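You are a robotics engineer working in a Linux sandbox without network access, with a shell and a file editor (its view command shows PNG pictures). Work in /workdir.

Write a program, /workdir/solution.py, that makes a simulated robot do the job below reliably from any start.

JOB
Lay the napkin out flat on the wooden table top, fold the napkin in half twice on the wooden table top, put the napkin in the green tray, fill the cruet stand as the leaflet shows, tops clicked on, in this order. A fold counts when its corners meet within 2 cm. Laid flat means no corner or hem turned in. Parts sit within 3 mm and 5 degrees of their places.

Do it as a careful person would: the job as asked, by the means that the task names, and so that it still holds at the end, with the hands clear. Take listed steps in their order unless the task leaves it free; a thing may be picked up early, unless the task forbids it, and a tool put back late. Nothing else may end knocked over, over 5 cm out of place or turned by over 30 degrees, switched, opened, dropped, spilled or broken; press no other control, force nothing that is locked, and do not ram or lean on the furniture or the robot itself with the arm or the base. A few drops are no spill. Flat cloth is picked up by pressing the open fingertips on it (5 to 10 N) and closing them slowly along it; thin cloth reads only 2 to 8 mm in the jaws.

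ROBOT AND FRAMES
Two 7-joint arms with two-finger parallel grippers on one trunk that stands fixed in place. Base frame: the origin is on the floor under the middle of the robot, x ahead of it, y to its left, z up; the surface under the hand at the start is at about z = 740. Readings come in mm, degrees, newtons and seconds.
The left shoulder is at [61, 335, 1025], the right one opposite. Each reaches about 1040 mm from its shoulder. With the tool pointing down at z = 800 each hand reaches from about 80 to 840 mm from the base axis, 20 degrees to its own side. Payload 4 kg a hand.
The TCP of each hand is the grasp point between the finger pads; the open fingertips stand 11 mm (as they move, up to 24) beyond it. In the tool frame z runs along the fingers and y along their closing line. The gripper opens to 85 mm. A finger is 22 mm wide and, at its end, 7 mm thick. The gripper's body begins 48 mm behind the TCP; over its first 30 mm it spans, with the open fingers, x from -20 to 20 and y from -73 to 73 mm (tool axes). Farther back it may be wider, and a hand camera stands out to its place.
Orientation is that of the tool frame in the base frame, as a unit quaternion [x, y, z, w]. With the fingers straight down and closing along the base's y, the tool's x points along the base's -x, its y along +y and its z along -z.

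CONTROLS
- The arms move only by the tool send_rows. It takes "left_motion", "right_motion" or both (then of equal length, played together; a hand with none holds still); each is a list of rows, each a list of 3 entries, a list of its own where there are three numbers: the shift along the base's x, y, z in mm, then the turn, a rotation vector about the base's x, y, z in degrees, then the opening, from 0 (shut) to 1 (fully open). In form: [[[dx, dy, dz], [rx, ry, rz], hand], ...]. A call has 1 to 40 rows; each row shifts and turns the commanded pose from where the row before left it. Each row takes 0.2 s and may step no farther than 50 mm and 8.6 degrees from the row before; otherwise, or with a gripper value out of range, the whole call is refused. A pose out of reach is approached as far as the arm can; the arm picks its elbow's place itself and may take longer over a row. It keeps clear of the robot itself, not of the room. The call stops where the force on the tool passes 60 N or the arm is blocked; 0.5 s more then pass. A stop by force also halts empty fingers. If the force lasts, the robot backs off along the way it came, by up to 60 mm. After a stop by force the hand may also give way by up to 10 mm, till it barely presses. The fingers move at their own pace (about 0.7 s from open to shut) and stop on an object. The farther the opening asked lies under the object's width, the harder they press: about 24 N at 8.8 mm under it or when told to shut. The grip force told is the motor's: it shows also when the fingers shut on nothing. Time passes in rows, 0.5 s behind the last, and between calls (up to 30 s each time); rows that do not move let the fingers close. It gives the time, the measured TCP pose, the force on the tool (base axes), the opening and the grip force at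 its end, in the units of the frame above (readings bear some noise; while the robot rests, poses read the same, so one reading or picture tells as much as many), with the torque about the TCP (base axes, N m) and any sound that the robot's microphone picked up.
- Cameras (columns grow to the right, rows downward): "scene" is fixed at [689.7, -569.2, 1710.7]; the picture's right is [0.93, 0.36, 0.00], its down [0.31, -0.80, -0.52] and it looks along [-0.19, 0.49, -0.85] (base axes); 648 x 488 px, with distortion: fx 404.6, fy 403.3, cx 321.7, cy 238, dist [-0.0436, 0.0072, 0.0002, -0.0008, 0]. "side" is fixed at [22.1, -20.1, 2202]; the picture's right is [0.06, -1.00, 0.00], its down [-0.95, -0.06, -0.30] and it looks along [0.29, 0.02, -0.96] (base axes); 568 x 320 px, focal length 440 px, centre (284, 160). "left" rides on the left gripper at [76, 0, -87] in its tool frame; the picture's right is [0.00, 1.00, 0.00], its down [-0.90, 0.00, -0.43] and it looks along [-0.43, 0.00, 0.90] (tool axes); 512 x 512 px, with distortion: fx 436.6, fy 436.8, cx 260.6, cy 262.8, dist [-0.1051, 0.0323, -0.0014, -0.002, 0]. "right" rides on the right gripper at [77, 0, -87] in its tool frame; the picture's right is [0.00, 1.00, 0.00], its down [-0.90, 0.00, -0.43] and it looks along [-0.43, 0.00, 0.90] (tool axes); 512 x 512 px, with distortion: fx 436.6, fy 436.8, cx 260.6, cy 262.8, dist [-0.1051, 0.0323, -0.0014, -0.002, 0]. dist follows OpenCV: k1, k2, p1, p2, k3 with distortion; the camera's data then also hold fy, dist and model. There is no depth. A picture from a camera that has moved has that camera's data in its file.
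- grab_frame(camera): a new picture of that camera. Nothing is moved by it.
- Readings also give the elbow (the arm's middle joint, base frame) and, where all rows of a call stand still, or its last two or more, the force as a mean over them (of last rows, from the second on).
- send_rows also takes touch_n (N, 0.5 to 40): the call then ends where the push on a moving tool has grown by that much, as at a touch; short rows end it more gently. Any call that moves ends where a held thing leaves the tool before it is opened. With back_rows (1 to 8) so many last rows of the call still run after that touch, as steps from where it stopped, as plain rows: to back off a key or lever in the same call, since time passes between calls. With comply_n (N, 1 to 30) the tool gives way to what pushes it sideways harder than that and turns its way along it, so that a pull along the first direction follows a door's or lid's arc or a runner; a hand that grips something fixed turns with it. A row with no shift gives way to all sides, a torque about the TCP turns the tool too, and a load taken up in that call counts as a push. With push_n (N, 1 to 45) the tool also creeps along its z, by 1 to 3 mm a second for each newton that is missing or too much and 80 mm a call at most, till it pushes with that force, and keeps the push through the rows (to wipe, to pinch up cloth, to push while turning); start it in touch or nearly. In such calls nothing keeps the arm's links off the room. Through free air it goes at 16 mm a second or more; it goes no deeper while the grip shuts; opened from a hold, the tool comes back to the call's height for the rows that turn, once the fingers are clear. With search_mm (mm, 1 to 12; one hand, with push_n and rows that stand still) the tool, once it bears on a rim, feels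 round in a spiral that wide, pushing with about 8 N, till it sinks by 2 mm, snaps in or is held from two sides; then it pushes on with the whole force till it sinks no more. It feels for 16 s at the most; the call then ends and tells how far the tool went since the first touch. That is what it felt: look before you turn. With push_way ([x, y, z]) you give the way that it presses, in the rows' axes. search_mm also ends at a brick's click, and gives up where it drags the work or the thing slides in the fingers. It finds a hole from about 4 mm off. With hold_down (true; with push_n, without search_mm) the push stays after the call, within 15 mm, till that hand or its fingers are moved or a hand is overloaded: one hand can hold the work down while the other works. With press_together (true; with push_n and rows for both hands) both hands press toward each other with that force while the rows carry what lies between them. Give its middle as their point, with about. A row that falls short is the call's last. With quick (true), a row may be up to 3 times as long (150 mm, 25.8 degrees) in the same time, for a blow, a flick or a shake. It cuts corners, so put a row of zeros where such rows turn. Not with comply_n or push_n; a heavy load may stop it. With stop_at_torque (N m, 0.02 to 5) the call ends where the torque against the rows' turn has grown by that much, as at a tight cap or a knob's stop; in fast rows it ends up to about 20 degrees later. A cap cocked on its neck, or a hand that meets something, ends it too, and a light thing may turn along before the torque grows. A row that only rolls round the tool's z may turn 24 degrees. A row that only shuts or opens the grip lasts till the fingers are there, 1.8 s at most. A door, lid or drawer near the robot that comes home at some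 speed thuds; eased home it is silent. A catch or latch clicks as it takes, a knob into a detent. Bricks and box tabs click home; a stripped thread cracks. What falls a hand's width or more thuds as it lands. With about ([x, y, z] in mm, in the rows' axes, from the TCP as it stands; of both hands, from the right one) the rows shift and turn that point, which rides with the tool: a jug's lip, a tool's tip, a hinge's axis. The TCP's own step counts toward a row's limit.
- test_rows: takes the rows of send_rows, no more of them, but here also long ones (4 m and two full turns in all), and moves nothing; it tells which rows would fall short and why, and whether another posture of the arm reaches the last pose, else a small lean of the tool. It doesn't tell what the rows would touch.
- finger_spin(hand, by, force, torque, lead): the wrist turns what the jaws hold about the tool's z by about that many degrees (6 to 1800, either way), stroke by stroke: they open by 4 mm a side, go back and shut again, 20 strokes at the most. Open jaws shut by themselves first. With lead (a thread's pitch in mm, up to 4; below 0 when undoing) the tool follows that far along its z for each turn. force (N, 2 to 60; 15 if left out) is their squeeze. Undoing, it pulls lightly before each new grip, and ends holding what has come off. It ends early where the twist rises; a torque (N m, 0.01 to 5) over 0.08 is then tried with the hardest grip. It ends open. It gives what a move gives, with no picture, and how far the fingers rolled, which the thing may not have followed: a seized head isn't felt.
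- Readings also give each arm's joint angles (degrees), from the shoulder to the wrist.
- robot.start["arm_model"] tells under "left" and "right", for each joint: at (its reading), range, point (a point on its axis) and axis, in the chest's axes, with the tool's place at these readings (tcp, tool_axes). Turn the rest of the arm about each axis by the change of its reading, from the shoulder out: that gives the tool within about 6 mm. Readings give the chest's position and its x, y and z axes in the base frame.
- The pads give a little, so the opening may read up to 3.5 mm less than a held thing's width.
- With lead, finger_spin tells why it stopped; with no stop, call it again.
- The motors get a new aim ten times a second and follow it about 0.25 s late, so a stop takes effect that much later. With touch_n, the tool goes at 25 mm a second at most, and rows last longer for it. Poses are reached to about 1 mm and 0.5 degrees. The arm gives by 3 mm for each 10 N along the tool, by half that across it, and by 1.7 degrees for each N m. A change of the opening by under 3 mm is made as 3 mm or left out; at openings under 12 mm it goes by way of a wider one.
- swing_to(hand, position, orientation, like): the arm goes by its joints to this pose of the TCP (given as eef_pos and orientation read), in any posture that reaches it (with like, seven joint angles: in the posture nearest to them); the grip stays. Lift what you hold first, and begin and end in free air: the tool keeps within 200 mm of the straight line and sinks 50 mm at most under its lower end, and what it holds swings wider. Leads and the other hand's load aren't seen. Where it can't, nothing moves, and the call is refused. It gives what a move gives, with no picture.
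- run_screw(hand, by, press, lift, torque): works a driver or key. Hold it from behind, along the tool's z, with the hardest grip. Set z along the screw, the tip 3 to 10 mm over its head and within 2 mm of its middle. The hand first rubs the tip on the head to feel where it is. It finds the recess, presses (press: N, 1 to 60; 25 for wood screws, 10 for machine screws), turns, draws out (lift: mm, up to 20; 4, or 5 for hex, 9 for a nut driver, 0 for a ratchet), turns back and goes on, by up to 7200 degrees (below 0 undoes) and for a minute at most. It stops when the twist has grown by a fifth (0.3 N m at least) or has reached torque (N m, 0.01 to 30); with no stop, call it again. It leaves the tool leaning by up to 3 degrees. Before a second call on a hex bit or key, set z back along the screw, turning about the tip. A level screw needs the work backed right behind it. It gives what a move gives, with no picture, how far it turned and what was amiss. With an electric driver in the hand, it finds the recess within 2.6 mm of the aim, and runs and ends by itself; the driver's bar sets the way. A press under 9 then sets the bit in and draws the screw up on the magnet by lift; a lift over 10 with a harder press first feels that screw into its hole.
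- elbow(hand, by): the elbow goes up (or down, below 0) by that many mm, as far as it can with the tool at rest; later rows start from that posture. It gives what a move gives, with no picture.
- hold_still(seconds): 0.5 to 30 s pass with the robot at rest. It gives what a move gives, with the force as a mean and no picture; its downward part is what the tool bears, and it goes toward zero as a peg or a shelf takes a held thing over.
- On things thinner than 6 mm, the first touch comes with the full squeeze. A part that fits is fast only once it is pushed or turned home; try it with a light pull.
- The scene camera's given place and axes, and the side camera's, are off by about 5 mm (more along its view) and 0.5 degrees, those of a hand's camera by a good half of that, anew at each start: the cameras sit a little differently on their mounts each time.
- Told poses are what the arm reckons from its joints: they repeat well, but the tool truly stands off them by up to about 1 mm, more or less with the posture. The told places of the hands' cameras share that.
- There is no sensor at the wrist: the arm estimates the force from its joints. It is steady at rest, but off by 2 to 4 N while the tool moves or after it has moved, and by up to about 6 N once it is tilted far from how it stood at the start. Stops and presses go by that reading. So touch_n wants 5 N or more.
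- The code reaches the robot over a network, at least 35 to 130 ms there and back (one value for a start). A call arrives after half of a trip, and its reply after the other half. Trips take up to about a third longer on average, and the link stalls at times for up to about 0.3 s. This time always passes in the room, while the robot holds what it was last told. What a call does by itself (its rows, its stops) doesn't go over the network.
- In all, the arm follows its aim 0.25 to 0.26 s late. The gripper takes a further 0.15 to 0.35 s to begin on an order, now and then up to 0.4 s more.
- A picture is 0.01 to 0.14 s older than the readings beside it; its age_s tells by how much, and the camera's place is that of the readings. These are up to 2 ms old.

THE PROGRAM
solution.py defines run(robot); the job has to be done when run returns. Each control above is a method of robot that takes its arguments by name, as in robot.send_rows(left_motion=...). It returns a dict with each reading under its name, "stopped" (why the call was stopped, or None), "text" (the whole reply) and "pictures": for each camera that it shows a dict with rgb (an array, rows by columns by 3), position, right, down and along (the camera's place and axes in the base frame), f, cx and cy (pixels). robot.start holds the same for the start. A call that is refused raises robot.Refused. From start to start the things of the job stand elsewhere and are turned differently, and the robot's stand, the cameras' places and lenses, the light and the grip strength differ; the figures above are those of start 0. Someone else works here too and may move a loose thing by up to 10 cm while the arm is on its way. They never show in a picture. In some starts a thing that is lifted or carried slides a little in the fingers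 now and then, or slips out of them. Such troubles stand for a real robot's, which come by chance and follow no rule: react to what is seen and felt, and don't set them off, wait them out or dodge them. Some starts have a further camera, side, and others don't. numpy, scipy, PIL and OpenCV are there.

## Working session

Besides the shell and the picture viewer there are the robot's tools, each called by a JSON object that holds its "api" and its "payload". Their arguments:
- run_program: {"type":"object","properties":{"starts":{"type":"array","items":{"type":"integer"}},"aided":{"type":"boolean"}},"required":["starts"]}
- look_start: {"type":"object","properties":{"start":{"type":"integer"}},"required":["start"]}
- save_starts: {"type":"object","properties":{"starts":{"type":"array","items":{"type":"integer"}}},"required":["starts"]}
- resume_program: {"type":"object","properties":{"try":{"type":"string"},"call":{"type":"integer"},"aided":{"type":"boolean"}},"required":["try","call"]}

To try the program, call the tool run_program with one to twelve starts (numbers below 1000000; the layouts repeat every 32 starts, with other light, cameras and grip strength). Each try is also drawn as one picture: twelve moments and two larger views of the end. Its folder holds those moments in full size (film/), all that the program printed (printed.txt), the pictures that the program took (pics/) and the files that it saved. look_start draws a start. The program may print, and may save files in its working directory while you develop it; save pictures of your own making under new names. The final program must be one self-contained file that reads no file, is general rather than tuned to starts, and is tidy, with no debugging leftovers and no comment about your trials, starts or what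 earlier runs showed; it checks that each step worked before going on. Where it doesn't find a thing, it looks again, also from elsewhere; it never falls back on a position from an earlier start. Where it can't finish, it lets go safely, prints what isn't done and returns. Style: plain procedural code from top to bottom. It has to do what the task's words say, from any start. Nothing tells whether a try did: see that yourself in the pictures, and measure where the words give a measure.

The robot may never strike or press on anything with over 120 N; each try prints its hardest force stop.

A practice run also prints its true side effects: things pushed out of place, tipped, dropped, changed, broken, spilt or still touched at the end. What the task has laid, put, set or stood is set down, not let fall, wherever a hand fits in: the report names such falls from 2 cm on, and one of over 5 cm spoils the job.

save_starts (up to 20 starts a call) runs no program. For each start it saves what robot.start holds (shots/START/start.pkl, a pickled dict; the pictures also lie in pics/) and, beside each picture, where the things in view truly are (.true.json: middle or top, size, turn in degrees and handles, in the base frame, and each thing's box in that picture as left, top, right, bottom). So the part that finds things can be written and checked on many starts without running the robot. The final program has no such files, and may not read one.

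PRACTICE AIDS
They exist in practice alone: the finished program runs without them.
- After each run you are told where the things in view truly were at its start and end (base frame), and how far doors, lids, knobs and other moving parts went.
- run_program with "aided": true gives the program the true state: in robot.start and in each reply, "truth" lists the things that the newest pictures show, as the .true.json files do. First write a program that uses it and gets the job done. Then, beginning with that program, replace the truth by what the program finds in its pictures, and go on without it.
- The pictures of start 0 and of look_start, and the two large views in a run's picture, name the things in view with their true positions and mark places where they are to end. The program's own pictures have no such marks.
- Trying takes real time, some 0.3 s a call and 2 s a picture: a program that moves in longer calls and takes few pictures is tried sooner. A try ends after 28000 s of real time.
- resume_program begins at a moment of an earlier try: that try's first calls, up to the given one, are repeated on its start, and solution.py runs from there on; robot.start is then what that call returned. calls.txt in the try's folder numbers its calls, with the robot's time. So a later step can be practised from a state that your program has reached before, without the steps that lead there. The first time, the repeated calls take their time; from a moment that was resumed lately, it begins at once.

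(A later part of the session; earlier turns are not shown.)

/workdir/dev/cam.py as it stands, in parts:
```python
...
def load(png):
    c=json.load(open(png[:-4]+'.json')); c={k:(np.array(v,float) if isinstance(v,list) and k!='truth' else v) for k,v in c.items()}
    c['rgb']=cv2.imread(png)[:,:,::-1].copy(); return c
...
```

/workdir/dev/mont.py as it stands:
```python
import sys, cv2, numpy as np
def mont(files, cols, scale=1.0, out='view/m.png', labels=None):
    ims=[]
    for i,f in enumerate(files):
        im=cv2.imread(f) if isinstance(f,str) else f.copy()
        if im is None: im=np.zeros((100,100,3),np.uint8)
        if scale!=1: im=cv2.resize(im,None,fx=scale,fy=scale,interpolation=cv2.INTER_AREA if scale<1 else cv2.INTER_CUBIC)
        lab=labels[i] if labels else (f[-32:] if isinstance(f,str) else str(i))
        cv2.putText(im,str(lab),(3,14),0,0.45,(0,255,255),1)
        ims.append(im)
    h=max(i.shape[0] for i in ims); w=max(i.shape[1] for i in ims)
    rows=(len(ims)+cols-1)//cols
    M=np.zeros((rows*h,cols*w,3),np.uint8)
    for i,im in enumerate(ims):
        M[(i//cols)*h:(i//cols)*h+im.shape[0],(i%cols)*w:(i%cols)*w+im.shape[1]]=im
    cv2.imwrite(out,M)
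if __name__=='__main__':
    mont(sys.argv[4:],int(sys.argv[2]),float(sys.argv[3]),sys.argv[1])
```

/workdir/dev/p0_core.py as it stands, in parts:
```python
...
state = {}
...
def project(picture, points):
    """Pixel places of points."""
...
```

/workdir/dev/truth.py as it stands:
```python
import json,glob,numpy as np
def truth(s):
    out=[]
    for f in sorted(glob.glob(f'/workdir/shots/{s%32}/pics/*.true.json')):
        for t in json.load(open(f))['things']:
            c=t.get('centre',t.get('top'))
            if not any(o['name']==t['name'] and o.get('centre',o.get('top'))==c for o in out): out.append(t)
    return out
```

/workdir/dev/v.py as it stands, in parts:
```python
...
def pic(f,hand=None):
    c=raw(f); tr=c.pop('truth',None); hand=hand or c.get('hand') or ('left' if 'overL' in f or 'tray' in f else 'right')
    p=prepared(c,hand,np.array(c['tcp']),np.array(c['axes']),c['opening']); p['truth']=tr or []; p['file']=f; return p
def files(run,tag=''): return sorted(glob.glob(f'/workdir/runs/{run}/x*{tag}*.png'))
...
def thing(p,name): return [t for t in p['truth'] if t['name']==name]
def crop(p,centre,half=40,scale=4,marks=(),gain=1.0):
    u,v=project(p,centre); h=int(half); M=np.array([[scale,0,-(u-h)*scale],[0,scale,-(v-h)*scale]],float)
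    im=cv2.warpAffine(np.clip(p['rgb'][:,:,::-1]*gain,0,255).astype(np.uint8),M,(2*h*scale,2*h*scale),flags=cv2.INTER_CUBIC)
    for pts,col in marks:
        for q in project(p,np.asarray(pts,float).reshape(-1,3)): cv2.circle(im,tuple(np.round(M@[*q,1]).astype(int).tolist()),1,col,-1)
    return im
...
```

```bash
cd /workdir; cut -c1-200 runs/022_start34/log.txt | head -230
```

```text
first_look  c0 t0
survey   c5 t10
  locate oil cruet x005 [ 474. -260.  794.] tilt 0 to 180 s0.76 err [-0.2 -0.1  0. ] tilt 0
    c15 t24 r[ 473.7 -260.3  808. ] F[ 0.  0. -2.] o67.3 {'touch_n': 9}  
    c16 t26 r[ 473.7 -260.   808.4] F[ 1.  1. -2.] o44.6   
  took oil cruet foot [ 0.3 -0.  68.4] pitch 0 w 67.0
set_aside oil cruet 50 c17 t27
    c19 t32 r[ 557.9 -390.4  816.2] F[-0. -1. -2.] o44.6 {'touch_n': 6}  the force on the tool changed by as much as w 
    c20 t33 r[ 557.9 -390.4  816.2] F[-0. -1. -2.] o57.2   
  locate cheese shaker x006 [ 481. -364.  784.] tilt 0 to 180 s0.80 err [-1.4  0.6  0. ] tilt 0
    c27 t40 r[ 481.1 -364.1  806.3] F[-0.  0. -1.] o67.3 {'touch_n': 9}  
    c28 t42 r[ 481.  -364.3  806.3] F[-1. -0. -1.] o44.3   
  took cheese shaker foot [-0.4  0.  58.3] pitch 0 w 67.0
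set_aside cheese shaker 50 c29 t43
    c31 t46 r[ 469.9 -390.3  806.6] F[-1.  1. -2.] o44.3 {'touch_n': 6}  the force on the tool changed by as much as w 
    c32 t47 r[ 469.9 -390.3  806.6] F[-1.  1. -2.] o57.6   
    c38 t58 l[ 411.7 -110.6  765.1] F[ 3. -1.  1.] o50.4 {'touch_n': 6}  
    c39 t60 l[ 412.2 -112.8  763.1] F[ 2. -1.  6.] o51.1 {'push_n': 8}  
    c40 t68 l[ 412.6 -114.2  767.2] F[ 1. -3.  7.] o7.9 {'push_n': 7}  
    c42 t75 l[330.9 263.4 804.2] F[ 1.  1. -2.] o60.5   
park_stand  c46 t83
  stand x009 [ 308. -380.  748.] s0.48 err [-0.3  0.6  0. ] 0.6
    c51 t88 r[ 308.1 -380.5  778.8] F[-0. -1. -2.] o85.3 {'touch_n': 8}  
    c52 t90 r[ 308.5 -380.7  778.9] F[ 2.  0. -0.] o50.4   
    c55 t98 r[ 302.6 -719.   770.9] F[ 0.  0. -3.] o50.4 {'touch_n': 6}  the force on the tool changed by as much as w 
    c56 t99 r[ 301.5 -718.3  771. ] F[-2.  0. -3.] o61.9   
  stand x010 [ 302. -719.  740.] s0.51 err [0.7 0.4 0. ] 0.5
survey  c59 t102
mount oil cruet c63 t106
  locate oil cruet x013 [ 557. -390.  802.] tilt 0 to 0 s0.80 err [-1.   1.5  0. ] tilt 0
    c69 t116 r[ 557.3 -390.7  816.2] F[ 0. -1. -1.] o67.3 {'touch_n': 9}  
    c70 t118 r[ 557.3 -390.2  816.4] F[-0. -1. -1.] o44.6   
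  took oil cruet foot [-0.5 -0.  68.4] pitch 0 w 67.0
fit_in oil cruet c71 t119
  stand x014 [ 300. -720.  740.] s0.52 err [-0.9 -1.2  0. ] 0.6
    c77 t127 r[ 314.9 -674.4  832.2] F[-0. -0. -2.] o44.6 {'touch_n': 7}  the force on the tool changed by as much as w 
    c78 t131 r[ 314.4 -674.1  813.3] F[ 0.  1. -3.] o44.6 {'push_n': 10, 'search_mm': 5, 'push_way': [0, 0, -1]}  it sank and bears again, or is held from two  ['the right tool went since the first to
    c79 t132 r[ 314.4 -674.1  813.3] F[ 0.  1. -3.] o56.9   
  stand x015 [ 301. -719.  740.] s0.43 err [0.6 1.5 0. ] 0.9
  PLACED oil cruet true-seat [-0.7 -2.4  0. ] tilt 0
DONE persist t134 real 333
mount vinegar cruet c82 t134
  locate vinegar cruet x016 [ 565. -470.  802.] tilt 0 to 0 s0.80 err [-1.1  1.1  0. ] tilt 0
    c88 t143 r[ 565.2 -470.2  816.3] F[ 0.  2. -1.] o67.0 {'touch_n': 9}  
    c89 t145 r[ 565.  -470.2  816.3] F[ 0.  2. -2.] o44.3   
  took vinegar cruet foot [-0.9 -0.  68.3] pitch 1 w 67.0
fit_in vinegar cruet c90 t147
  stand x017 [ 301. -719.  740.] s0.43 err [0.6 1.5 0. ] 0.9
    c96 t154 r[ 346.4 -732.5  813.4] F[ 1. -1. -1.] o44.3 {'touch_n': 7}  the force on the tool changed by as much as w 
    c97 t156 r[ 346.3 -732.5  813.3] F[ 1. -1. -1.] o57.6   
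  stand x018 [ 300. -719.  740.] s0.39 err [0.3 1.4 0. ] 0.9
  PLACED vinegar cruet true-seat [-0.2 -1.2  0. ] tilt 0
DONE persist t158 real 385
mount cheese shaker c100 t158
  locate cheese shaker x019 [ 469. -390.  784.] tilt 0 to 180 s0.72 err [-1.6  1.   0. ] tilt 0
    c106 t167 r[ 469.6 -390.   806.6] F[-1.  2. -1.] o67.3 {'touch_n': 9}  
    c107 t169 r[ 469.5 -390.1  806.8] F[-1.  1. -2.] o44.6   
  took cheese shaker foot [-0.1  0.  58.8] pitch 0 w 67.0
fit_in cheese shaker c108 t170
  stand x020 [ 300. -719.  740.] s0.39 err [0.3 1.4 0. ] 0.9
    c114 t180 r[ 254.5 -704.4  803.8] F[-0.  1. -1.] o44.6 {'touch_n': 7}  the force on the tool changed by as much as w 
    c115 t181 r[ 254.5 -704.4  803.8] F[-0.  1. -1.] o56.9   
  stand x021 [ 301. -719.  740.] s0.37 err [0.5 1.1 0. ] 0.9
  PLACED cheese shaker true-seat [ 1.4 -0.2  0. ] tilt 0
DONE persist t184 real 439
mount chili shaker c118 t184
  locate chili shaker x022 [ 474. -496.  784.] tilt 0 to -0 s0.86 err [-1.4  1.3  0. ] tilt 0
    c124 t190 r[ 473.6 -496.3  805.6] F[ 0.  0. -1.] o67.3 {'touch_n': 9}  
    c125 t192 r[ 473.7 -496.3  806.5] F[ 0.  0. -0.] o44.6   
  took chili shaker foot [-0.2 -0.  58.5] pitch 0 w 67.0
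fit_in chili shaker c126 t194
  stand x023 [ 301. -719.  740.] s0.37 err [0.5 1.1 0. ] 0.9
    c132 t202 r[ 286.4 -764.9  803.6] F[ 1.  0. -1.] o44.6 {'touch_n': 7}  the force on the tool changed by as much as w 
    c133 t203 r[ 286.4 -764.9  803.6] F[ 0.  0. -1.] o56.9   
  stand x024 [ 302. -719.  740.] s0.28 err [1.6 1.1 0. ] 0.2
  PLACED chili shaker true-seat [-1.9 -2.3  0. ] tilt 0
DONE persist t206 real 485
mount first pourer c136 t206
  locate first pourer x025 [ 379. -608.  753.] tilt 90 to 143 s0.81 err [0.1 0.2 0. ] tilt 90
    c141 t213 r[ 389.2 -615.   771.9] F[ 1.  0. -2.] o47.9 {'touch_n': 9}  
    c142 t214 r[ 388.9 -615.2  771.8] F[ 2.  1. -3.] o17.6   
  LOST in take
  LOST in mount
recover  c142 t214
    c143 t216 r[ 388.8 -615.3  771.8] F[ 2.  1. -3.] o50.0   
survey  c145 t219
mount first pourer c149 t224
  locate first pourer x028 [ 371. -617.  753.] tilt 91 to 145 s0.80 err [-0.1  1.1 -0.1] tilt 93
UNFINISHED persist the hand cannot get at the first pourer
mount second pourer c151 t229
  locate second pourer x029 [ 262. -571.  753.] tilt 90 to -9 s0.76 err [-0.4  0.   0. ] tilt 90
    c156 t235 r[ 249.6 -568.2  771.7] F[1. 1. 0.] o48.2 {'touch_n': 9}  
    c157 t237 r[ 249.5 -568.2  771.7] F[1. 1. 0.] o17.6   
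  LOST in take
  LOST in mount
recover  c157 t237
    c158 t238 r[ 249.5 -568.2  771.8] F[0. 1. 0.] o49.7   
survey  c160 t242
mount second pourer c164 t246
  locate second pourer x032 [ 261. -570.  753.] tilt 90 to -9 s0.76 err [-0.9 -0.1  0. ] tilt 90
    c167 t252 r[ 277.6 -573.6  891.4] F[ 1.  0. -1.] o48.2   ['right hand out of reach, approached as far as the arm can: row 1 (row 1: joint 1 at its end (1 is at the shoul']
    c168 t252 r[ 277.4 -573.3  888.1] F[ 0. -0. -2.] o48.2   ['right hand out of reach, approached as far as the arm can: row 1 (row 1: joint 1 at its end (1 is at the shoul']
    c169 t253 r[ 278.2 -573.8  884.1] F[-1. -1. -1.] o48.2 {'touch_n': 9}  ['right hand out of reach, approached as far as the arm can: row 2 (row 2: joint 1 at its end (1 is at the shoul']
    c170 t255 r[ 278.3 -573.8  884.1] F[-1. -1. -1.] o0.0   
  LOST in take
  LOST in mount
recover  c170 t255
    c171 t256 r[ 278.3 -573.8  884.1] F[-1. -1. -1.] o50.4   
survey  c173 t260
    c174 t261 r[ 367.5 -614.6 1045.7] F[ 1. -1. -2.] o85.3   ['right hand out of reach, approached as far as the arm can: row 4 (row 4: joint 1 at its end (1 is at the shoul']
mount second pourer c177 t264
  locate second pourer x035 [ 261. -570.  753.] tilt 90 to -7 s0.75 err [-1.   0.1  0. ] tilt 90
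    c180 t268 r[ 276.8 -573.8  888.7] F[ 0. -0. -2.] o48.2   ['right hand out of reach, approached as far as the arm can: row 1 (row 1: joint 1 at its end (1 is at the shoul']
    c181 t269 r[ 278.  -573.8  885.5] F[ 2. -0. -3.] o48.2   ['right hand out of reach, approached as far as the arm can: row 1 (row 1: joint 1 at its end (1 is at the shoul']
    c182 t270 r[ 278.3 -574.3  881.7] F[ 1.  0. -1.] o48.2 {'touch_n': 9}  ['right hand out of reach, approached as far as the arm can: row 2 (row 2: joint 1 at its end (1 is at the shoul']
    c183 t271 r[ 278.3 -574.4  881.9] F[ 1.  0. -2.] o0.0   
  LOST in take
  LOST in mount
recover  c183 t271
    c184 t273 r[ 278.3 -574.4  881.9] F[ 1.  0. -2.] o50.4   
survey  c186 t276
    c187 t278 r[ 368.2 -615.5 1045. ] F[ 1. -2. -2.] o85.3   ['right hand out of reach, approached as far as the arm can: row 4 (row 4: joint 1 at its end (1 is at the shoul']
mount second pourer c190 t280
  locate second pourer x038 [ 261. -570.  753.] tilt 90 to -8 s0.76 err [-1.   0.2  0. ] tilt 90
    c193 t286 r[ 274.3 -570.4  883.4] F[ 1. -0. -0.] o48.2   ['right hand out of reach, approached as far as the arm can: row 2 (row 2: joint 1 at its end (1 is at the shoul']
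    c194 t286 r[ 275.  -571.   882.4] F[ 0. -1. -1.] o48.2   ['right hand out of reach, approached as far as the arm can: row 1 (row 1: joint 1 at its end (1 is at the shoul']
    c195 t288 r[ 276.8 -572.2  875.3] F[ 2. -0. -1.] o48.2 {'touch_n': 9}  ['right hand out of reach, approached as far as the arm can: row 3 (row 3: joint 1 at its end (1 is at the shoul']
    c196 t290 r[ 277.1 -572.   875.6] F[-0.  0. -1.] o0.0   
  LOST in take
  LOST in mount
recover  c196 t290
    c197 t291 r[ 277.  -572.3  875.6] F[ 0.  1. -2.] o49.7   
survey  c199 t295
    c200 t296 r[ 366.4 -614.9 1043. ] F[ 0. -2. -2.] o85.3   ['right hand out of reach, approached as far as the arm can: row 4 (row 4: joint 1 at its end (1 is at the shoul']
mount second pourer c203 t299
  locate second pourer x041 [ 261. -570.  753.] tilt 90 to -9 s0.75 err [-0.9 -0.1  0. ] tilt 90
    c206 t304 r[ 278.1 -574.   890.4] F[ 1. -0. -0.] o48.2   ['right hand out of reach, approached as far as the arm can: row 1 (row 1: joint 1 at its end (1 is at the shoul']
    c207 t305 r[ 278.4 -573.8  887.2] F[-1. -0. -1.] o48.2   ['right hand out of reach, approached as far as the arm can: row 1 (row 1: joint 1 at its end (1 is at the shoul']
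    c208 t306 r[ 278.  -573.7  882.7] F[-1. -0. -1.] o48.2 {'touch_n': 9}  ['right hand out of reach, approached as far as the arm can: row 2 (row 2: joint 1 at its end (1 is at the shoul']
    c209 t308 r[ 278.  -573.7  882.7] F[-0. -0. -1.] o0.0   
  LOST in take
  LOST in mount
recover  c209 t308
    c210 t309 r[ 278.  -573.7  882.7] F[-0. -0. -1.] o50.0   
survey  c212 t313
    c213 t315 r[ 373.  -617.3 1052.4] F[ 1. -0. -1.] o85.3   ['right hand out of reach, approached as far as the arm can: row 4 (row 4: joint 1 at its end (1 is at the shoul']
UNFINISHED persist mount failed again and again
mount first top c216 t318
  locate first top x044 [ 454. -618.  748.] tilt 0 to -0 s1.05 err [-0.4  1.1  0. ] tilt 0
    c222 t327 r[ 454.  -617.5  765.3] F[-0. -2. -2.] o67.3 {'touch_n': 9}  
    c223 t329 r[ 453.9 -617.5  765.6] F[-0. -2. -1.] o44.3   
  took first top foot [ 0.   0.  25.6] pitch 0 w 67.0
fit_in first top c224 t330
  stand x045 [ 299. -720.  740.] s0.30 err [-1.  -0.3  0. ] 0.4
    c230 t337 r[ 254.1 -705.1  840.8] F[-1. -1. -2.] o44.3 {'touch_n': 7}  the force on the tool changed by as much as w 
    c231 t343 r[ 255.2 -704.6  832.2] F[ 0. -2.  2.] o44.3 {'push_n': 10, 'search_mm': 5, 'push_way': [0, 0, -1]}  it sank and bears again, or is held from two  ['the right tool went since the first t
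    c232 t344 r[ 255.1 -704.6  831. ] F[-1. -0. -2.] o57.2   
press_home first top c233 t345
    c236 t350 r[ 253.6 -706.5  847.9] F[-1. -1. -0.] o14.0 {'touch_n': 6}  the force on the tool changed by as much as w ['heard: snap']
    c237 t353 r[ 254.3 -707.3  847.4] F[-3.  2. 31.] o14.8 {'push_n': 32}  
    c238 t356 r[ 254.4 -707.7  847.3] F[-4.  7. 46.] o13.3 {'push_n': 44}  
    c239 t357 r[ 253.8 -705.6  865.1] F[ 1. -2. -1.] o14.0   the held thing left the tool; the commanded p 
  LOST in mount
recover  c239 t357
    c240 t358 r[ 253.4 -705.9  864.9] F[ 2. -1. -1.] o50.0   
survey  c242 t361
mount first top c246 t366
  locate first top x048 [ 584. -613.  748.] tilt 0 to -0 s1.00 err [-0.5  1.5  0. ] tilt 0
    c252 t376 r[ 583.9 -612.1  765. ] F[ 0. -1. -1.] o67.3 {'touch_n': 9}  
    c253 t377 r[ 584.1 -612.   765.1] F[ 1.  0. -1.] o44.3   
    c254 t379 r[ 583.7 -612.1  783.2] F[ 0. -2. -2.] o33.1   the held thing left the tool; the commanded p 
  LOST in take
  LOST in mount
recover  c254 t379
    c255 t380 r[ 583.7 -612.1  783.2] F[ 0. -2. -2.] o50.0   
survey  c257 t384
mount first top c261 t389
  locate first top x051 [ 583. -614.  748.] tilt 0 to -0 s0.94 err [0.3 0.8 0. ] tilt 0
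    c267 t398 r[ 583.3 -615.   765. ] F[ 1.  0. -1.] o67.3 {'touch_n': 9}  
    c268 t399 r[ 583.4 -614.7  765. ] F[ 1.  0. -1.] o43.9   
  took first top foot [-0.3 -0.  25. ] pitch 0 w 67.0
fit_in first top c269 t400
  stand x053 [ 301. -720.  740.] s0.20 err [-0.5  0.2  0. ] 0.5
    c277 t408 r[ 256.3 -706.   846.3] F[ 0.  0. -2.] o43.9 {'touch_n': 7}  the force on the tool changed by as much as w 
    c278 t426 r[ 257.1 -711.4  846.6] F[1. 4. 8.] o43.9 {'push_n': 10, 'search_mm': 5, 'push_way': [0, 0, -1]}  ['the right tool went since the first touch: [0.7, -4.7, 0.2]']
  stand x054 [ 301. -720.  740.] s0.20 err [0.5 0.2 0. ] -0.5
    c285 t433 r[ 254.1 -703.5  846.1] F[ 1. -1. -0.] o43.9 {'touch_n': 7}  the force on the tool changed by as much as w 
    c286 t450 r[ 258.5 -706.5  845.6] F[ 0.  6. 10.] o43.9 {'push_n': 10, 'search_mm': 5, 'push_way': [0, 0, -1]}  ['the right tool went since the first touch: [4.2, -2.2, 0.3]']
  stand x055 [ 301. -720.  740.] s0.20 err [-5.5 -0.8  0. ] 0.5
    c293 t457 r[ 253.3 -706.6  846.3] F[-2. -0.  0.] o43.9 {'touch_n': 7}  the force on the tool changed by as much as w 
    c294 t474 r[ 251.6 -712.   847.1] F[0. 2. 7.] o43.9 {'push_n': 10, 'search_mm': 5, 'push_way': [0, 0, -1]}  ['the right tool went since the first touch: [-1.7, -5.4, 1.0]']
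  stand x056 [ 301. -720.  740.] s0.20 err [-5.5 -0.8  0. ] 0.5
    c301 t481 r[ 258.  -704.8  844.7] F[ 0.  1. -0.] o43.9 {'touch_n': 7}  the force on the tool changed by as much as w 
    c302 t498 r[ 256.3 -703.9  844.1] F[ 1. -3.  7.] o43.9 {'push_n': 10, 'search_mm': 5, 'push_way': [0, 0, -1]}  ['the right tool went since the first touch: [-1.8, 1.0, -0.5]']
set_aside first top c303 t500
    c305 t506 r[ 582.8 -614.9  763.8] F[-0. -0. -1.] o43.9 {'touch_n': 6}  the force on the tool changed by as much as w 
    c306 t508 r[ 583.8 -614.6  764. ] F[-0. -1. -3.] o57.2   
  LOST in fit_in
  LOST in mount
recover  c307 t510
    c308 t511 r[ 583.3 -614.3  818.4] F[ 0. -2. -2.] o69.1   
survey  c310 t514
mount first top c314 t519
  locate first top x059 [ 582. -615.  748.] tilt 0 to -0 s0.93 err [-0.4  1.3  0. ] tilt 0
    c320 t528 r[ 581.9 -614.8  764.8] F[-0.  0. -2.] o67.3 {'touch_n': 9}  
    c321 t529 r[ 582.1 -615.2  765.1] F[ 1. -2. -2.] o43.9   
  took first top foot [-0.7 -0.  25.1] pitch 0 w 67.0
fit_in first top c322 t531
  stand x061 [ 310. -729.  740.] s0.22 err [ 4.2 -8.6  0. ] 0.7
    c330 t538 r[ 264.6 -714.2  848. ] F[ 0. -0. -1.] o43.9 {'touch_n': 7}  the force on the tool changed by as much as w 
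    c331 t555 r[ 269.3 -717.   847.8] F[0. 0. 8.] o43.9 {'push_n': 10, 'search_mm': 5, 'push_way': [0, 0, -1]}  ['the right tool went since the first touch: [4.4, -2.5, -0.1]']
  stand x062 [ 310. -729.  740.] s0.22 err [ 4.2 -8.6  0. ] 0.7
    c338 t564 r[ 262.6 -713.   847.3] F[-0. -1. -1.] o43.9 {'touch_n': 7}  the force on the tool changed by as much as w 
    c339 t581 r[ 259.  -715.7  846.1] F[ 2. -1.  6.] o43.9 {'push_n': 10, 'search_mm': 5, 'push_way': [0, 0, -1]}  ['the right tool went since the first touch: [-3.6, -2.3, -0.8]']
  stand x063 [ 310. -729.  740.] s0.22 err [ 4.2 -8.6  0. ] 0.7
    c346 t588 r[ 262.5 -717.6  846.6] F[-0.  0. -1.] o43.9 {'touch_n': 7}  the force on the tool changed by as much as w 
    c347 t605 r[ 259.  -720.7  846.3] F[ 1. -1.  5.] o43.9 {'push_n': 10, 'search_mm': 5, 'push_way': [0, 0, -1]}  ['the right tool went since the first touch: [-3.5, -2.6, -0.1]']
  stand x064 [ 310. -729.  740.] s0.22 err [ 3.2 -8.6  0. ] 0.7
    c354 t612 r[ 266.4 -715.   848. ] F[-0. -0. -2.] o43.9 {'touch_n': 7}  the force on the tool changed by as much as w 
    c355 t629 r[ 261.2 -715.8  847.5] F[-0. -2.  6.] o43.9 {'push_n': 10, 'search_mm': 5, 'push_way': [0, 0, -1]}  ['the right tool went since the first touch: [-5.2, 0.0, 0.1]']
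set_aside first top c356 t630
    c358 t635 r[ 581.8 -615.4  767.4] F[-0. -0. -1.] o43.9 {'touch_n': 6}  the force on the tool changed by as much as w 
    c359 t637 r[ 582.  -615.4  767.5] F[-0. -0. -1.] o57.2   
  LOST in fit_in
  LOST in mount
recover  c360 t638
    c361 t639 r[ 581.8 -615.   822.9] F[-0. -2. -2.] o69.1   
survey  c363 t642
mount first top c367 t648
  locate first top x067 [ 580. -618.  748.] tilt 0 to -0 s1.08 err [-0.5  1.   0. ] tilt 0
```

View /workdir/runs/022_start34/film.png

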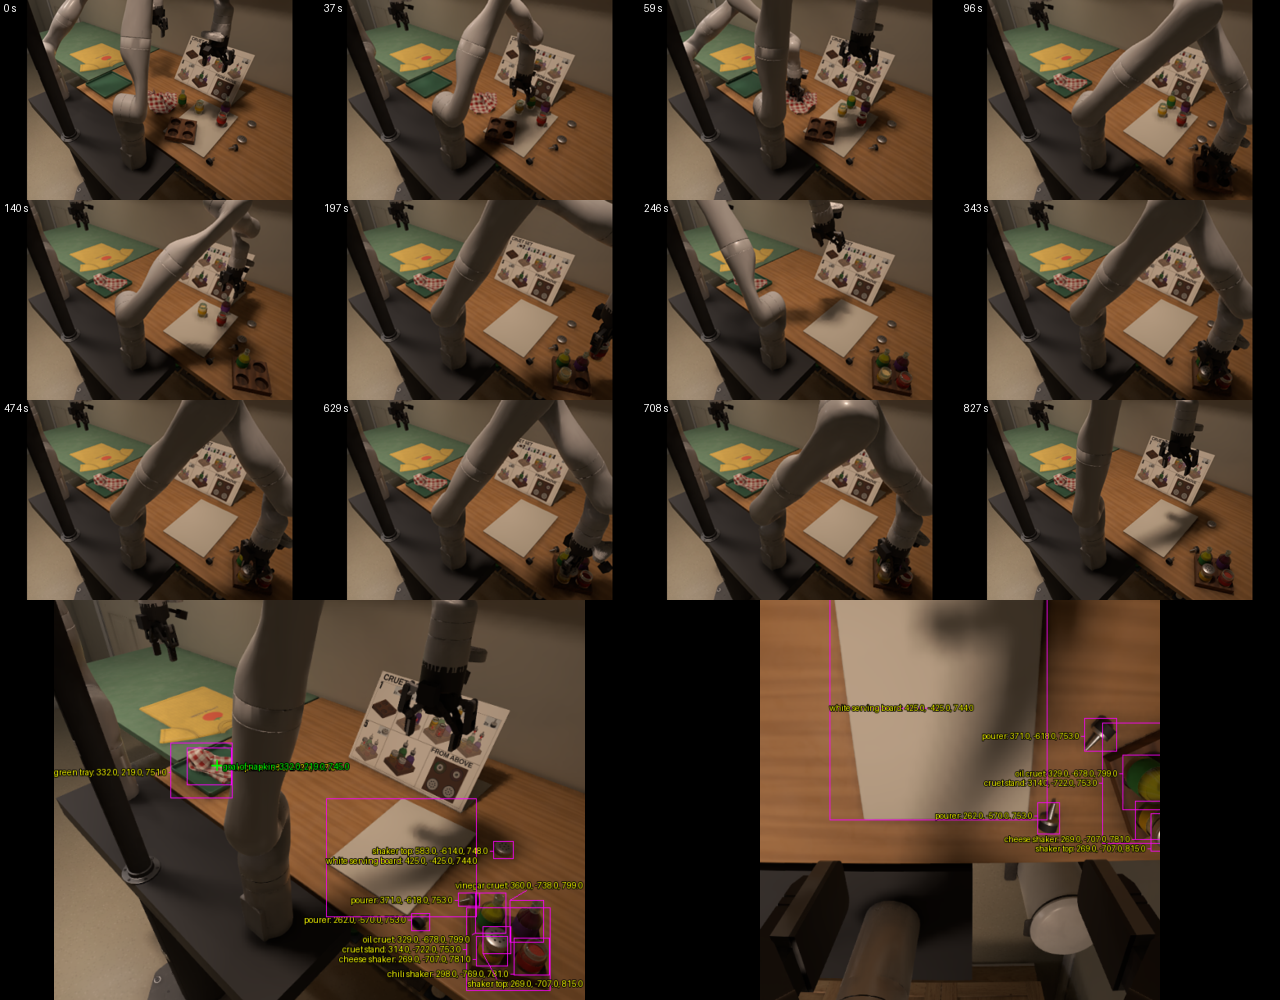

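```bash
cd /workdir; grep -h -i -A6 "pourer" runs/020_start{0,2,3,5}/log.txt 2>/dev/null | cut -c1-170 | head -50; ls runs/020_*; 
```

```text
runs/020_start0:
calls.txt
film
film.png
log.txt
pics
printed.txt
solution.py
x01_overL.json
x01_overL.png
x02_overR.json
x02_overR.png
x03_mid.json
x03_mid.png
x04_tray.json
x04_tray.png
x05_mid.json
x05_mid.png
x06_napkin.json
x06_napkin.png
x07_stand.json
x07_stand.png
x08_standup.json
x08_standup.png
x09_stand2.json
x09_stand2.png
x10_oil-cruet.json
x10_oil-cruet.png
x11_carry.json
x11_carry.png
x12_vinegar-cruet.json
x12_vinegar-cruet.png
x13_cheese-shaker.json
x13_cheese-shaker.png
x14_carry.json
x14_carry.png
x15_chili-shaker.json
x15_chili-shaker.png
x16_carry.json
x16_carry.png
x17_first-top.json
x17_first-top.png
x18_carry.json
x18_carry.png
x19_capped.json
x19_capped.png
x20_second-top.json
x20_second-top.png
x21_carry.json
x21_carry.png
x22_capped.json
x22_capped.png
x23_first-pourer.json
x23_first-pourer.png
x24_second-pourer.json
x24_second-pourer.png
x25_end.json
x25_end.png

runs/020_start1:
calls.txt
film
film.png
log.txt
pics
printed.txt
solution.py
x01_overL.json
x01_overL.png
x02_overR.json
x02_overR.png
x03_mid.json
x03_mid.png
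x04_tray.json
x04_tray.png
x05_mid.json
x05_mid.png
x06_napkin.json
x06_napkin.png
x07_stand.json
x07_stand.png
x08_standup.json
x08_standup.png
x09_stand2.json
x09_stand2.png
x10_oil-cruet.json
x10_oil-cruet.png
x11_carry.json
x11_carry.png
x12_vinegar-cruet.json
x12_vinegar-cruet.png

runs/020_start15:
calls.txt
film
film.png
log.txt
pics
printed.txt
solution.py
x01_overL.json
x01_overL.png
x02_overR.json
x02_overR.png
x03_mid.json
x03_mid.png
x04_tray.json
x04_tray.png
x05_mid.json
x05_mid.png
x06_napkin.json
x06_napkin.png
x07_stand.json
x07_stand.png
x08_standup.json
x08_standup.png
x09_stand2.json
x09_stand2.png
x10_oil-cruet.json
x10_oil-cruet.png
x11_carry.json
x11_carry.png
x12_vinegar-cruet.json
x12_vinegar-cruet.png
x13_cheese-shaker.json
x13_cheese-shaker.png
x14_carry.json
x14_carry.png
x15_chili-shaker.json
x15_chili-shaker.png
x16_carry.json
x16_carry.png
x17_first-top.json
x17_first-top.png
x18_carry.json
x18_carry.png
x19_capped.json
x19_capped.png
x20_second-top.json
x20_second-top.png
x21_carry.json
x21_carry.png
x22_capped.json
x22_capped.png
x23_first-pourer.json
x23_first-pourer.png
x24_second-pourer.json
x24_second-pourer.png
x25_end.json
x25_end.png

runs/020_start16:
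calls.txt
film
film.png
log.txt
pics
printed.txt
solution.py
x01_overL.json
x01_overL.png
x02_overR.json
x02_overR.png
x03_mid.json
x03_mid.png
x04_tray.json
x04_tray.png
x05_mid.json
x05_mid.png
x06_napkin.json
x06_napkin.png
x07_stand.json
x07_stand.png
x08_standup.json
x08_standup.png
x09_stand2.json
x09_stand2.png
x10_oil-cruet.json
x10_oil-cruet.png
x11_carry.json
x11_carry.png
x12_vinegar-cruet.json
x12_vinegar-cruet.png
x13_cheese-shaker.json
x13_cheese-shaker.png
x14_carry.json
x14_carry.png
x15_chili-shaker.json
x15_chili-shaker.png
x16_first-top.json
x16_first-top.png
x17_carry.json
x17_carry.png
x18_capped.json
x18_capped.png
x19_second-top.json
x19_second-top.png
x20_first-pourer.json
x20_first-pourer.png
x21_second-pourer.json
x21_second-pourer.png
x22_end.json
x22_end.png

runs/020_start17:
calls.txt
film
film.png
log.txt
pics
printed.txt
solution.py
x01_overL.json
x01_overL.png
x02_overR.json
x02_overR.png
x03_mid.json
x03_mid.png
x04_tray.json
x04_tray.png
x05_mid.json
x05_mid.png
x06_napkin.json
x06_napkin.png
x07_stand.json
x07_stand.png
x08_standup.json
x08_standup.png
x09_stand2.json
x09_stand2.png
x10_oil-cruet.json
x10_oil-cruet.png
x11_vinegar-cruet.json
x11_vinegar-cruet.png
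x12_carry.json
x12_carry.png
x13_cheese-shaker.json
x13_cheese-shaker.png
x14_carry.json
x14_carry.png
x15_chili-shaker.json
x15_chili-shaker.png
x16_first-top.json
x16_first-top.png
x17_carry.json
x17_carry.png
x18_capped.json
x18_capped.png
x19_second-top.json
x19_second-top.png
x20_first-pourer.json
x20_first-pourer.png
x21_second-pourer.json
x21_second-pourer.png
x22_end.json
x22_end.png

runs/020_start20:
calls.txt
film
film.png
log.txt
pics
printed.txt
solution.py
x01_overL.json
x01_overL.png
x02_overR.json
x02_overR.png
x03_mid.json
x03_mid.png
x04_tray.json
x04_tray.png
x05_mid.json
x05_mid.png
x06_napkin.json
x06_napkin.png
x07_stand.json
x07_stand.png
x08_standup.json
x08_standup.png
x09_stand2.json
x09_stand2.png
x10_oil-cruet.json
x10_oil-cruet.png
x11_carry.json
x11_carry.png
x12_vinegar-cruet.json
x12_vinegar-cruet.png
x13_carry.json
x13_carry.png
x14_cheese-shaker.json
x14_cheese-shaker.png
x15_carry.json
x15_carry.png
x16_chili-shaker.json
x16_chili-shaker.png
x17_carry.json
x17_carry.png
x18_first-top.json
x18_first-top.png
x19_carry.json
x19_carry.png
x20_capped.json
x20_capped.png
x21_second-top.json
x21_second-top.png
x22_carry.json
x22_carry.png
x23_capped.json
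x23_capped.png
x24_first-pourer.json
x24_first-pourer.png
x25_second-pourer.json
x25_second-pourer.png
x26_end.json
x26_end.png

runs/020_start26:
calls.txt
film
film.png
log.txt
pics
printed.txt
solution.py
x01_overL.json
x01_overL.png
x02_overR.json
x02_overR.png
x03_mid.json
x03_mid.png
x04_tray.json
x04_tray.png
x05_mid.json
x05_mid.png
x06_napkin.json
x06_napkin.png

runs/020_start4:
calls.txt
film
film.png
log.txt
pics
printed.txt
solution.py
x01_overL.json
x01_overL.png
x02_overR.json
x02_overR.png
x03_mid.json
x03_mid.png
x04_tray.json
x04_tray.png
x05_mid.json
x05_mid.png
x06_napkin.json
x06_napkin.png
x07_stand.json
x07_stand.png
x08_standup.json
x08_standup.png
x09_stand2.json
x09_stand2.png
x10_oil-cruet.json
x10_oil-cruet.png
x11_carry.json
x11_carry.png
x12_vinegar-cruet.json
x12_vinegar-cruet.png
x13_carry.json
x13_carry.png
x14_cheese-shaker.json
x14_cheese-shaker.png
x15_chili-shaker.json
x15_chili-shaker.png

runs/020_start5:
calls.txt
film
film.png
log.txt
pics
printed.txt
solution.py
x01_overL.json
x01_overL.png
x02_overR.json
x02_overR.png
x03_mid.json
x03_mid.png
x04_tray.json
x04_tray.png
x05_mid.json
x05_mid.png
x06_napkin.json
x06_napkin.png
x07_stand.json
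x07_stand.png
x08_standup.json
x08_standup.png
x09_stand2.json
x09_stand2.png
x10_oil-cruet.json
x10_oil-cruet.png
x11_carry.json
x11_carry.png
x12_vinegar-cruet.json
x12_vinegar-cruet.png
x13_carry.json
x13_carry.png
x14_cheese-shaker.json
x14_cheese-shaker.png
x15_carry.json
x15_carry.png
x16_chili-shaker.json
x16_chili-shaker.png
x17_carry.json
x17_carry.png
x18_first-top.json
x18_first-top.png
x19_carry.json
x19_carry.png
x20_capped.json
x20_capped.png
x21_second-top.json
x21_second-top.png
x22_carry.json
x22_carry.png
x23_capped.json
x23_capped.png
x24_first-pourer.json
x24_first-pourer.png
x25_second-pourer.json
x25_second-pourer.png
x26_end.json
x26_end.png

runs/020_start6:
calls.txt
film
film.png
log.txt
pics
printed.txt
solution.py
x01_overL.json
x01_overL.png
x02_overR.json
x02_overR.png
x03_mid.json
x03_mid.png
x04_tray.json
x04_tray.png
x05_mid.json
x05_mid.png
x06_napkin.json
x06_napkin.png
x07_stand.json
x07_stand.png
x08_standup.json
x08_standup.png
x09_stand2.json
x09_stand2.png
x10_oil-cruet.json
x10_oil-cruet.png
x11_carry.json
x11_carry.png
x12_vinegar-cruet.json
x12_vinegar-cruet.png
x13_carry.json
x13_carry.png
x14_cheese-shaker.json
x14_cheese-shaker.png
x15_carry.json
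x15_carry.png
x16_chili-shaker.json
x16_chili-shaker.png
x17_carry.json
x17_carry.png
x18_first-top.json
x18_first-top.png
x19_carry.json
x19_carry.png
x20_capped.json
x20_capped.png
x21_second-top.json
x21_second-top.png
x22_carry.json
x22_carry.png
x23_capped.json
x23_capped.png
x24_first-pourer.json
x24_first-pourer.png
x25_second-pourer.json
x25_second-pourer.png
x26_end.json
x26_end.png

runs/020_start8:
calls.txt
film
film.png
log.txt
pics
printed.txt
solution.py
x01_overL.json
x01_overL.png
x02_overR.json
x02_overR.png
x03_mid.json
x03_mid.png
x04_tray.json
x04_tray.png
x05_mid.json
x05_mid.png
x06_napkin.json
x06_napkin.png
x07_stand.json
x07_stand.png
x08_standup.json
x08_standup.png
x09_stand2.json
x09_stand2.png
x10_oil-cruet.json
x10_oil-cruet.png
x11_carry.json
x11_carry.png
x12_vinegar-cruet.json
x12_vinegar-cruet.png
x13_carry.json
x13_carry.png
x14_cheese-shaker.json
x14_cheese-shaker.png
x15_carry.json
x15_carry.png
x16_chili-shaker.json
x16_chili-shaker.png
x17_first-top.json
x17_first-top.png
x18_carry.json
x18_carry.png
x19_capped.json
x19_capped.png
x20_second-top.json
x20_second-top.png
x21_first-pourer.json
x21_first-pourer.png
x22_second-pourer.json
x22_second-pourer.png
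x23_end.json
x23_end.png

runs/020_start9:
calls.txt
film
film.png
log.txt
pics
printed.txt
solution.py
x01_overL.json
x01_overL.png
x02_overR.json
x02_overR.png
x03_mid.json
x03_mid.png
x04_tray.json
x04_tray.png
x05_mid.json
x05_mid.png
x06_napkin.json
x06_napkin.png
```

```bash
cd /workdir; cat > dev/t5.py <<'E'
exec(open('/workdir/dev/v.py').read())
run='022_start34'; state['cameras']={}
F=files(run); P=[pic(f) for f in F[:2]]
ims=[]
for n in (25,28,29,32):
    p=pic(F[n-1]); 
    for t in thing(p,'pourer'):
        u,v=project(p,np.array(t['centre']))
        if 60<u<450 and 60<v<450: ims.append(crop(p,np.array(t['centre']),45,4,gain=2.0)); print(n,t)
mont(ims,4,1,'view/m.png')
E
python3 dev/t5.py
```

```text
25 {'name': 'pourer', 'centre': [262.0, -571.0, 753.0], 'size': [26.0, 26.0, 40.0], 'yaw': -100.0, 'tilt': 90, 'foot_top_z': [735.0, 771.0]}
25 {'name': 'pourer', 'centre': [379.0, -608.0, 753.0], 'size': [26.0, 26.0, 40.0], 'yaw': 142.0, 'tilt': 90, 'foot_top_z': [740.0, 766.0]}
28 {'name': 'pourer', 'centre': [262.0, -571.0, 753.0], 'size': [26.0, 26.0, 40.0], 'yaw': -100.0, 'tilt': 90, 'foot_top_z': [735.0, 771.0]}
28 {'name': 'pourer', 'centre': [371.0, -618.0, 753.0], 'size': [26.0, 26.0, 40.0], 'yaw': -128.0, 'tilt': 93, 'foot_top_z': [734.0, 772.0]}
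29 {'name': 'pourer', 'centre': [262.0, -571.0, 753.0], 'size': [26.0, 26.0, 40.0], 'yaw': -100.0, 'tilt': 90, 'foot_top_z': [735.0, 771.0]}
32 {'name': 'pourer', 'centre': [262.0, -570.0, 753.0], 'size': [26.0, 26.0, 40.0], 'yaw': -99.0, 'tilt': 90, 'foot_top_z': [735.0, 771.0]}
```

View /workdir/view/m.png

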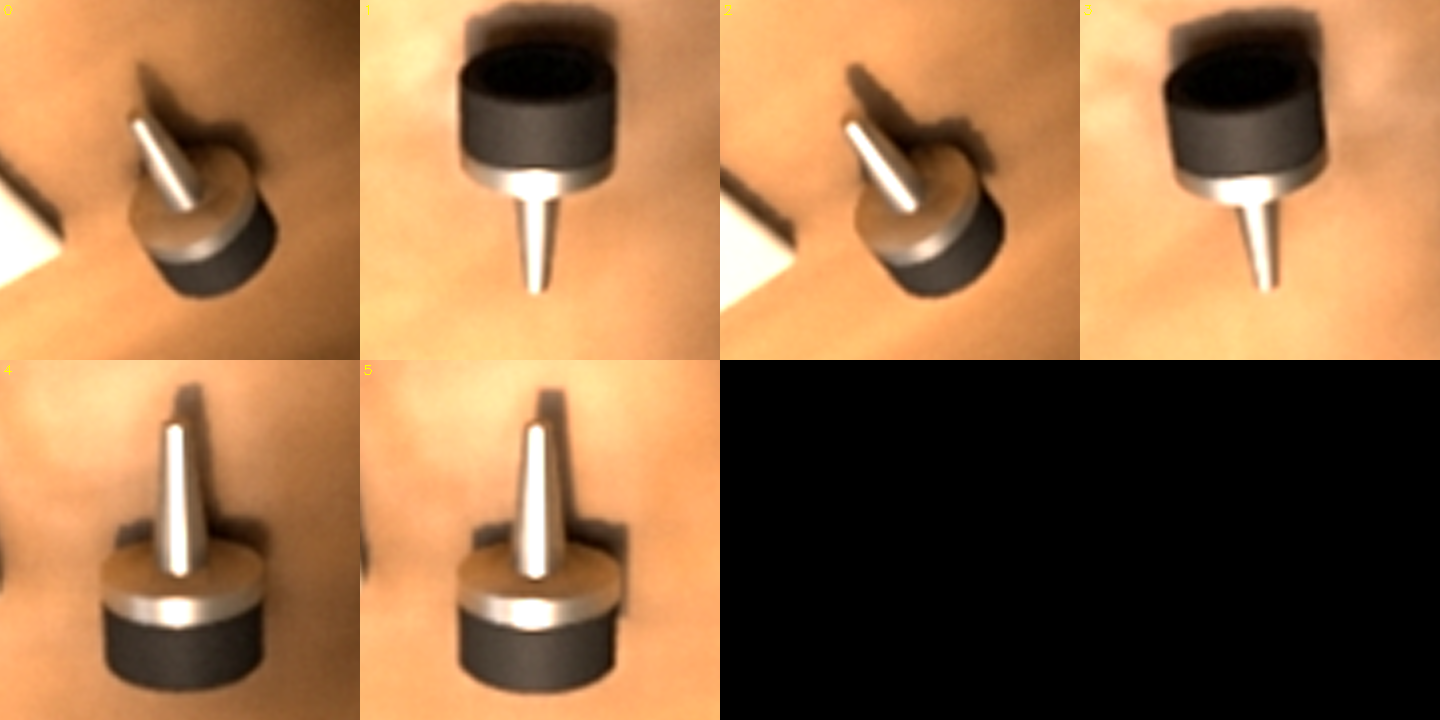

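```bash
cd /workdir; grep -m2 "joint 1" runs/022_start34/printed.txt; python3 - <<'E'
import pickle,numpy as np
s=pickle.load(open('shots/2/start.pkl','rb'))
np.set_printoptions(precision=3,suppress=True,linewidth=150)
for h in('left','right'):
    m=s['arm_model'][h]
    print(h,{k:(np.array(v).round(3).tolist()) for k,v in m.items()})
print([k for k in s])
E
sed -n 160,172p runs/022_start34/calls.txt; tail -5 runs/022_start34/log.txt | cut -c1-200; sed -n 1,68p dev/mock.py
```

```text
160 241.7 s hold_still
161 243.9 s send_rows
162 243.9 s grab_frame
163 246.2 s send_rows
164 246.2 s grab_frame
165 250.2 s send_rows
166 250.3 s grab_frame
167 251.6 s send_rows
168 252.4 s send_rows
169 253.3 s send_rows
170 254.7 s send_rows
171 256.1 s send_rows
172 257.6 s send_rows
survey  c434 t802
survey  c440 t812
UNFINISHED persist the second top was not found
DONE parts t824 real 1764
DONE rest t827 real 1768
import v,sys,traceback,pickle
from v import *
G=v.__dict__
class Robot:
    class Refused(Exception): pass
    def __init__(s,n):
        s.start=pickle.load(open(f'/workdir/shots/{n}/start.pkl','rb')); s.t=0; s.bad=[]
        s.P={h:np.array(s.start[h+'_eef_pos']) for h in HANDS}; s.A={h:Rotation.from_quat(s.start[h+'_orientation']).as_matrix() for h in HANDS}; s.o={h:85. for h in HANDS}; s.held=None
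        rng=np.random.default_rng(n); s.T={}; cnt={}
        for t in truth(n):
            if 'centre' not in t: continue
            c=np.array(t['centre']); nm=t['name']
            if nm=='cruet leaflet': y=t['yaw']+90; s.T['leaflet']={'foot':at_height(c[:2]-direction(y)*96,740),'yaw':y,'score':1}
            elif nm in('cruet stand','white serving board','green tray'): s.T[nm.split()[-1]]={'foot':c-UP*t['size'][2]/2,'yaw':t['yaw']+90,'score':1}
            elif nm in KINDS or nm in('pourer','shaker top'):
                if nm not in KINDS: k=nm.split()[-1]; cnt[k]=cnt.get(k,0)+1; nm=('first ' if cnt[k]==1 else 'second ')+k
                h=rng.uniform(0,360); tl=np.radians(t['tilt']); ax=np.r_[direction(h)*np.sin(tl),np.cos(tl)]
                s.T[nm]={'foot':c-ax*height_of(nm)/2,'axis':ax,'score':1}
        s.T.setdefault('leaflet',{'foot':at_height(s.T['board']['foot'][:2]+[205,190],740),'yaw':-4,'score':1})
    def reply(s,stop=None):
        r={'stopped':stop,'text':'heard: snap','clock':s.t}
        for h in HANDS:
            r.update({h+'_eef_pos':s.P[h].copy(),h+'_orientation':Rotation.from_matrix(s.A[h]).as_quat(),h+'_opening':s.o[h]})
            m=s.start['arm_model'][h]; sense=-np.sign(np.dot(m['axis'][6],m['tool_axes'][2]))
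            r[h+'_joint angles']=[0]*6+[sense*wrap(yaw_and_lean(s.A[h])[0]-bearing(h,s.P[h]))]
        return r
    def test_rows(s,**k): return {'text':'ok'}
    def hold_still(s,seconds): return s.reply()
    def send_rows(s,**k):
        for h in HANDS:
            rows=k.get(h+'_motion') or []
            if k.get('touch_n') and rows:
                tot=np.sum([r[0] for r in rows],0); back=5 if (s.held or s.o[h]==14) else 0; rows=[[np.array(r[0])*(1-back/max(np.linalg.norm(tot),back)),r[1],r[2]] for r in rows]
            for d,r,o in rows:
                assert np.linalg.norm(d)<=50.01 and np.linalg.norm(r)<=8.6,(d,r)
                s.P[h]=s.P[h]+d; s.A[h]=turn(r)@s.A[h]; s.t+=0.2
                w=np.linalg.norm(s.P[h]-310*s.A[h][:,2]-SHOULDER[h])
                if not 243<w<735: s.bad.append((h[0],int(w)))
                if h=='right':
                    if o==0 and not s.held:
                        tip=s.P[h]+s.A[h][:,2]*14
                        n=min([n for n in s.T if n in KINDS or n=='stand'],key=lambda n:np.linalg.norm(s.T[n]['foot']+(s.T[n]['axis']*GRIP[KINDS[n]][0] if n!='stand' else UP*15)-tip))
                        s.held=(n,(s.T[n]['foot']-s.P[h])@s.A[h],s.T[n].get('axis',UP)@s.A[h]); s.o[h]=50.5 if n=='stand' else 2*radius_of(n)-.5
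                    elif o>0: s.held=None; s.o[h]=o*85
                    if s.held:
                        n,f,a=s.held; s.T[n]=dict(s.T[n],foot=s.P[h]+s.A[h]@f,axis=s.A[h]@a)
                    if 'leaflet' in state:
                        keep=dict(state); state.update(s.T); rm=hand_room([(s.P[h],s.A[h])],s.o[h],list(KINDS)+['stand','tray']); state.clear(); state.update(keep)
                        if rm<3: s.bad.append(('leaflet',int(rm)))
        s.t+=0.6; return s.reply()
def cp(t): return {k:(x.copy() if hasattr(x,'copy') else x) for k,x in t.items()}
def one(n):
    R=Robot(n); state.clear(); state.update(robot=R,reply=R.start,grip={h:85. for h in HANDS},cameras={},placed=[]); ev=[]
    G['look']=lambda h:None
    G['find_patch']=lambda p,c,*a:cp(R.T['board' if c=='grey' else 'tray']); G['find_leaflet']=lambda p:cp(R.T['leaflet'])
    G['search_stand']=G['find_stand']=lambda *a:cp(R.T['stand'])
    def sight(p,name):
        out=[dict(cp(R.T[k]),middle=R.T[k]['foot']+R.T[k]['axis']*MIDDLE[KINDS[k]]) for k in (name,twin_of(name)) if k in R.T and distance(R.T[k]['foot'],R.T['stand']['foot'])>66]; return out
    G['sightings']=sight
    for fn in('set_aside','lay_ready','recover'):
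        G[fn]=(lambda f,fn:lambda *a:(ev.append(fn[:3]+':'+(a[0]['name'].split()[0][:3] if a else '')),f(*a))[1])(ORIG[fn],fn)
    t0=time.time()
    try: G['first_look'](); G['clear_work_area'](); G['fill_stand'](); res='ok'
    except Unfinished as e: res=f'UNFINISHED {e}'
    except Exception: res=traceback.format_exc()[-200:].replace('\n',' ')
    print(n,res,int(R.t),f'{time.time()-t0:.0f}s',' '.join(ev),(R.T['stand']['foot']-R.T['board']['foot']).round()[:2],R.bad[:4],len(R.bad),[k for k in KINDS if k not in R.T],flush=True)
ORIG={k:G[k] for k in('set_aside','lay_ready','recover')}
for n in (map(int,sys.argv[1:]) if len(sys.argv)>1 else range(32)): one(n)Traceback (most recent call last):
  File "<stdin>", line 6, in <module>
numpy._core._exceptions._UFuncOutputCastingError: Cannot cast ufunc 'multiply' output from dtype('float64') to dtype('bool') with casting rule 'same_kind'
```

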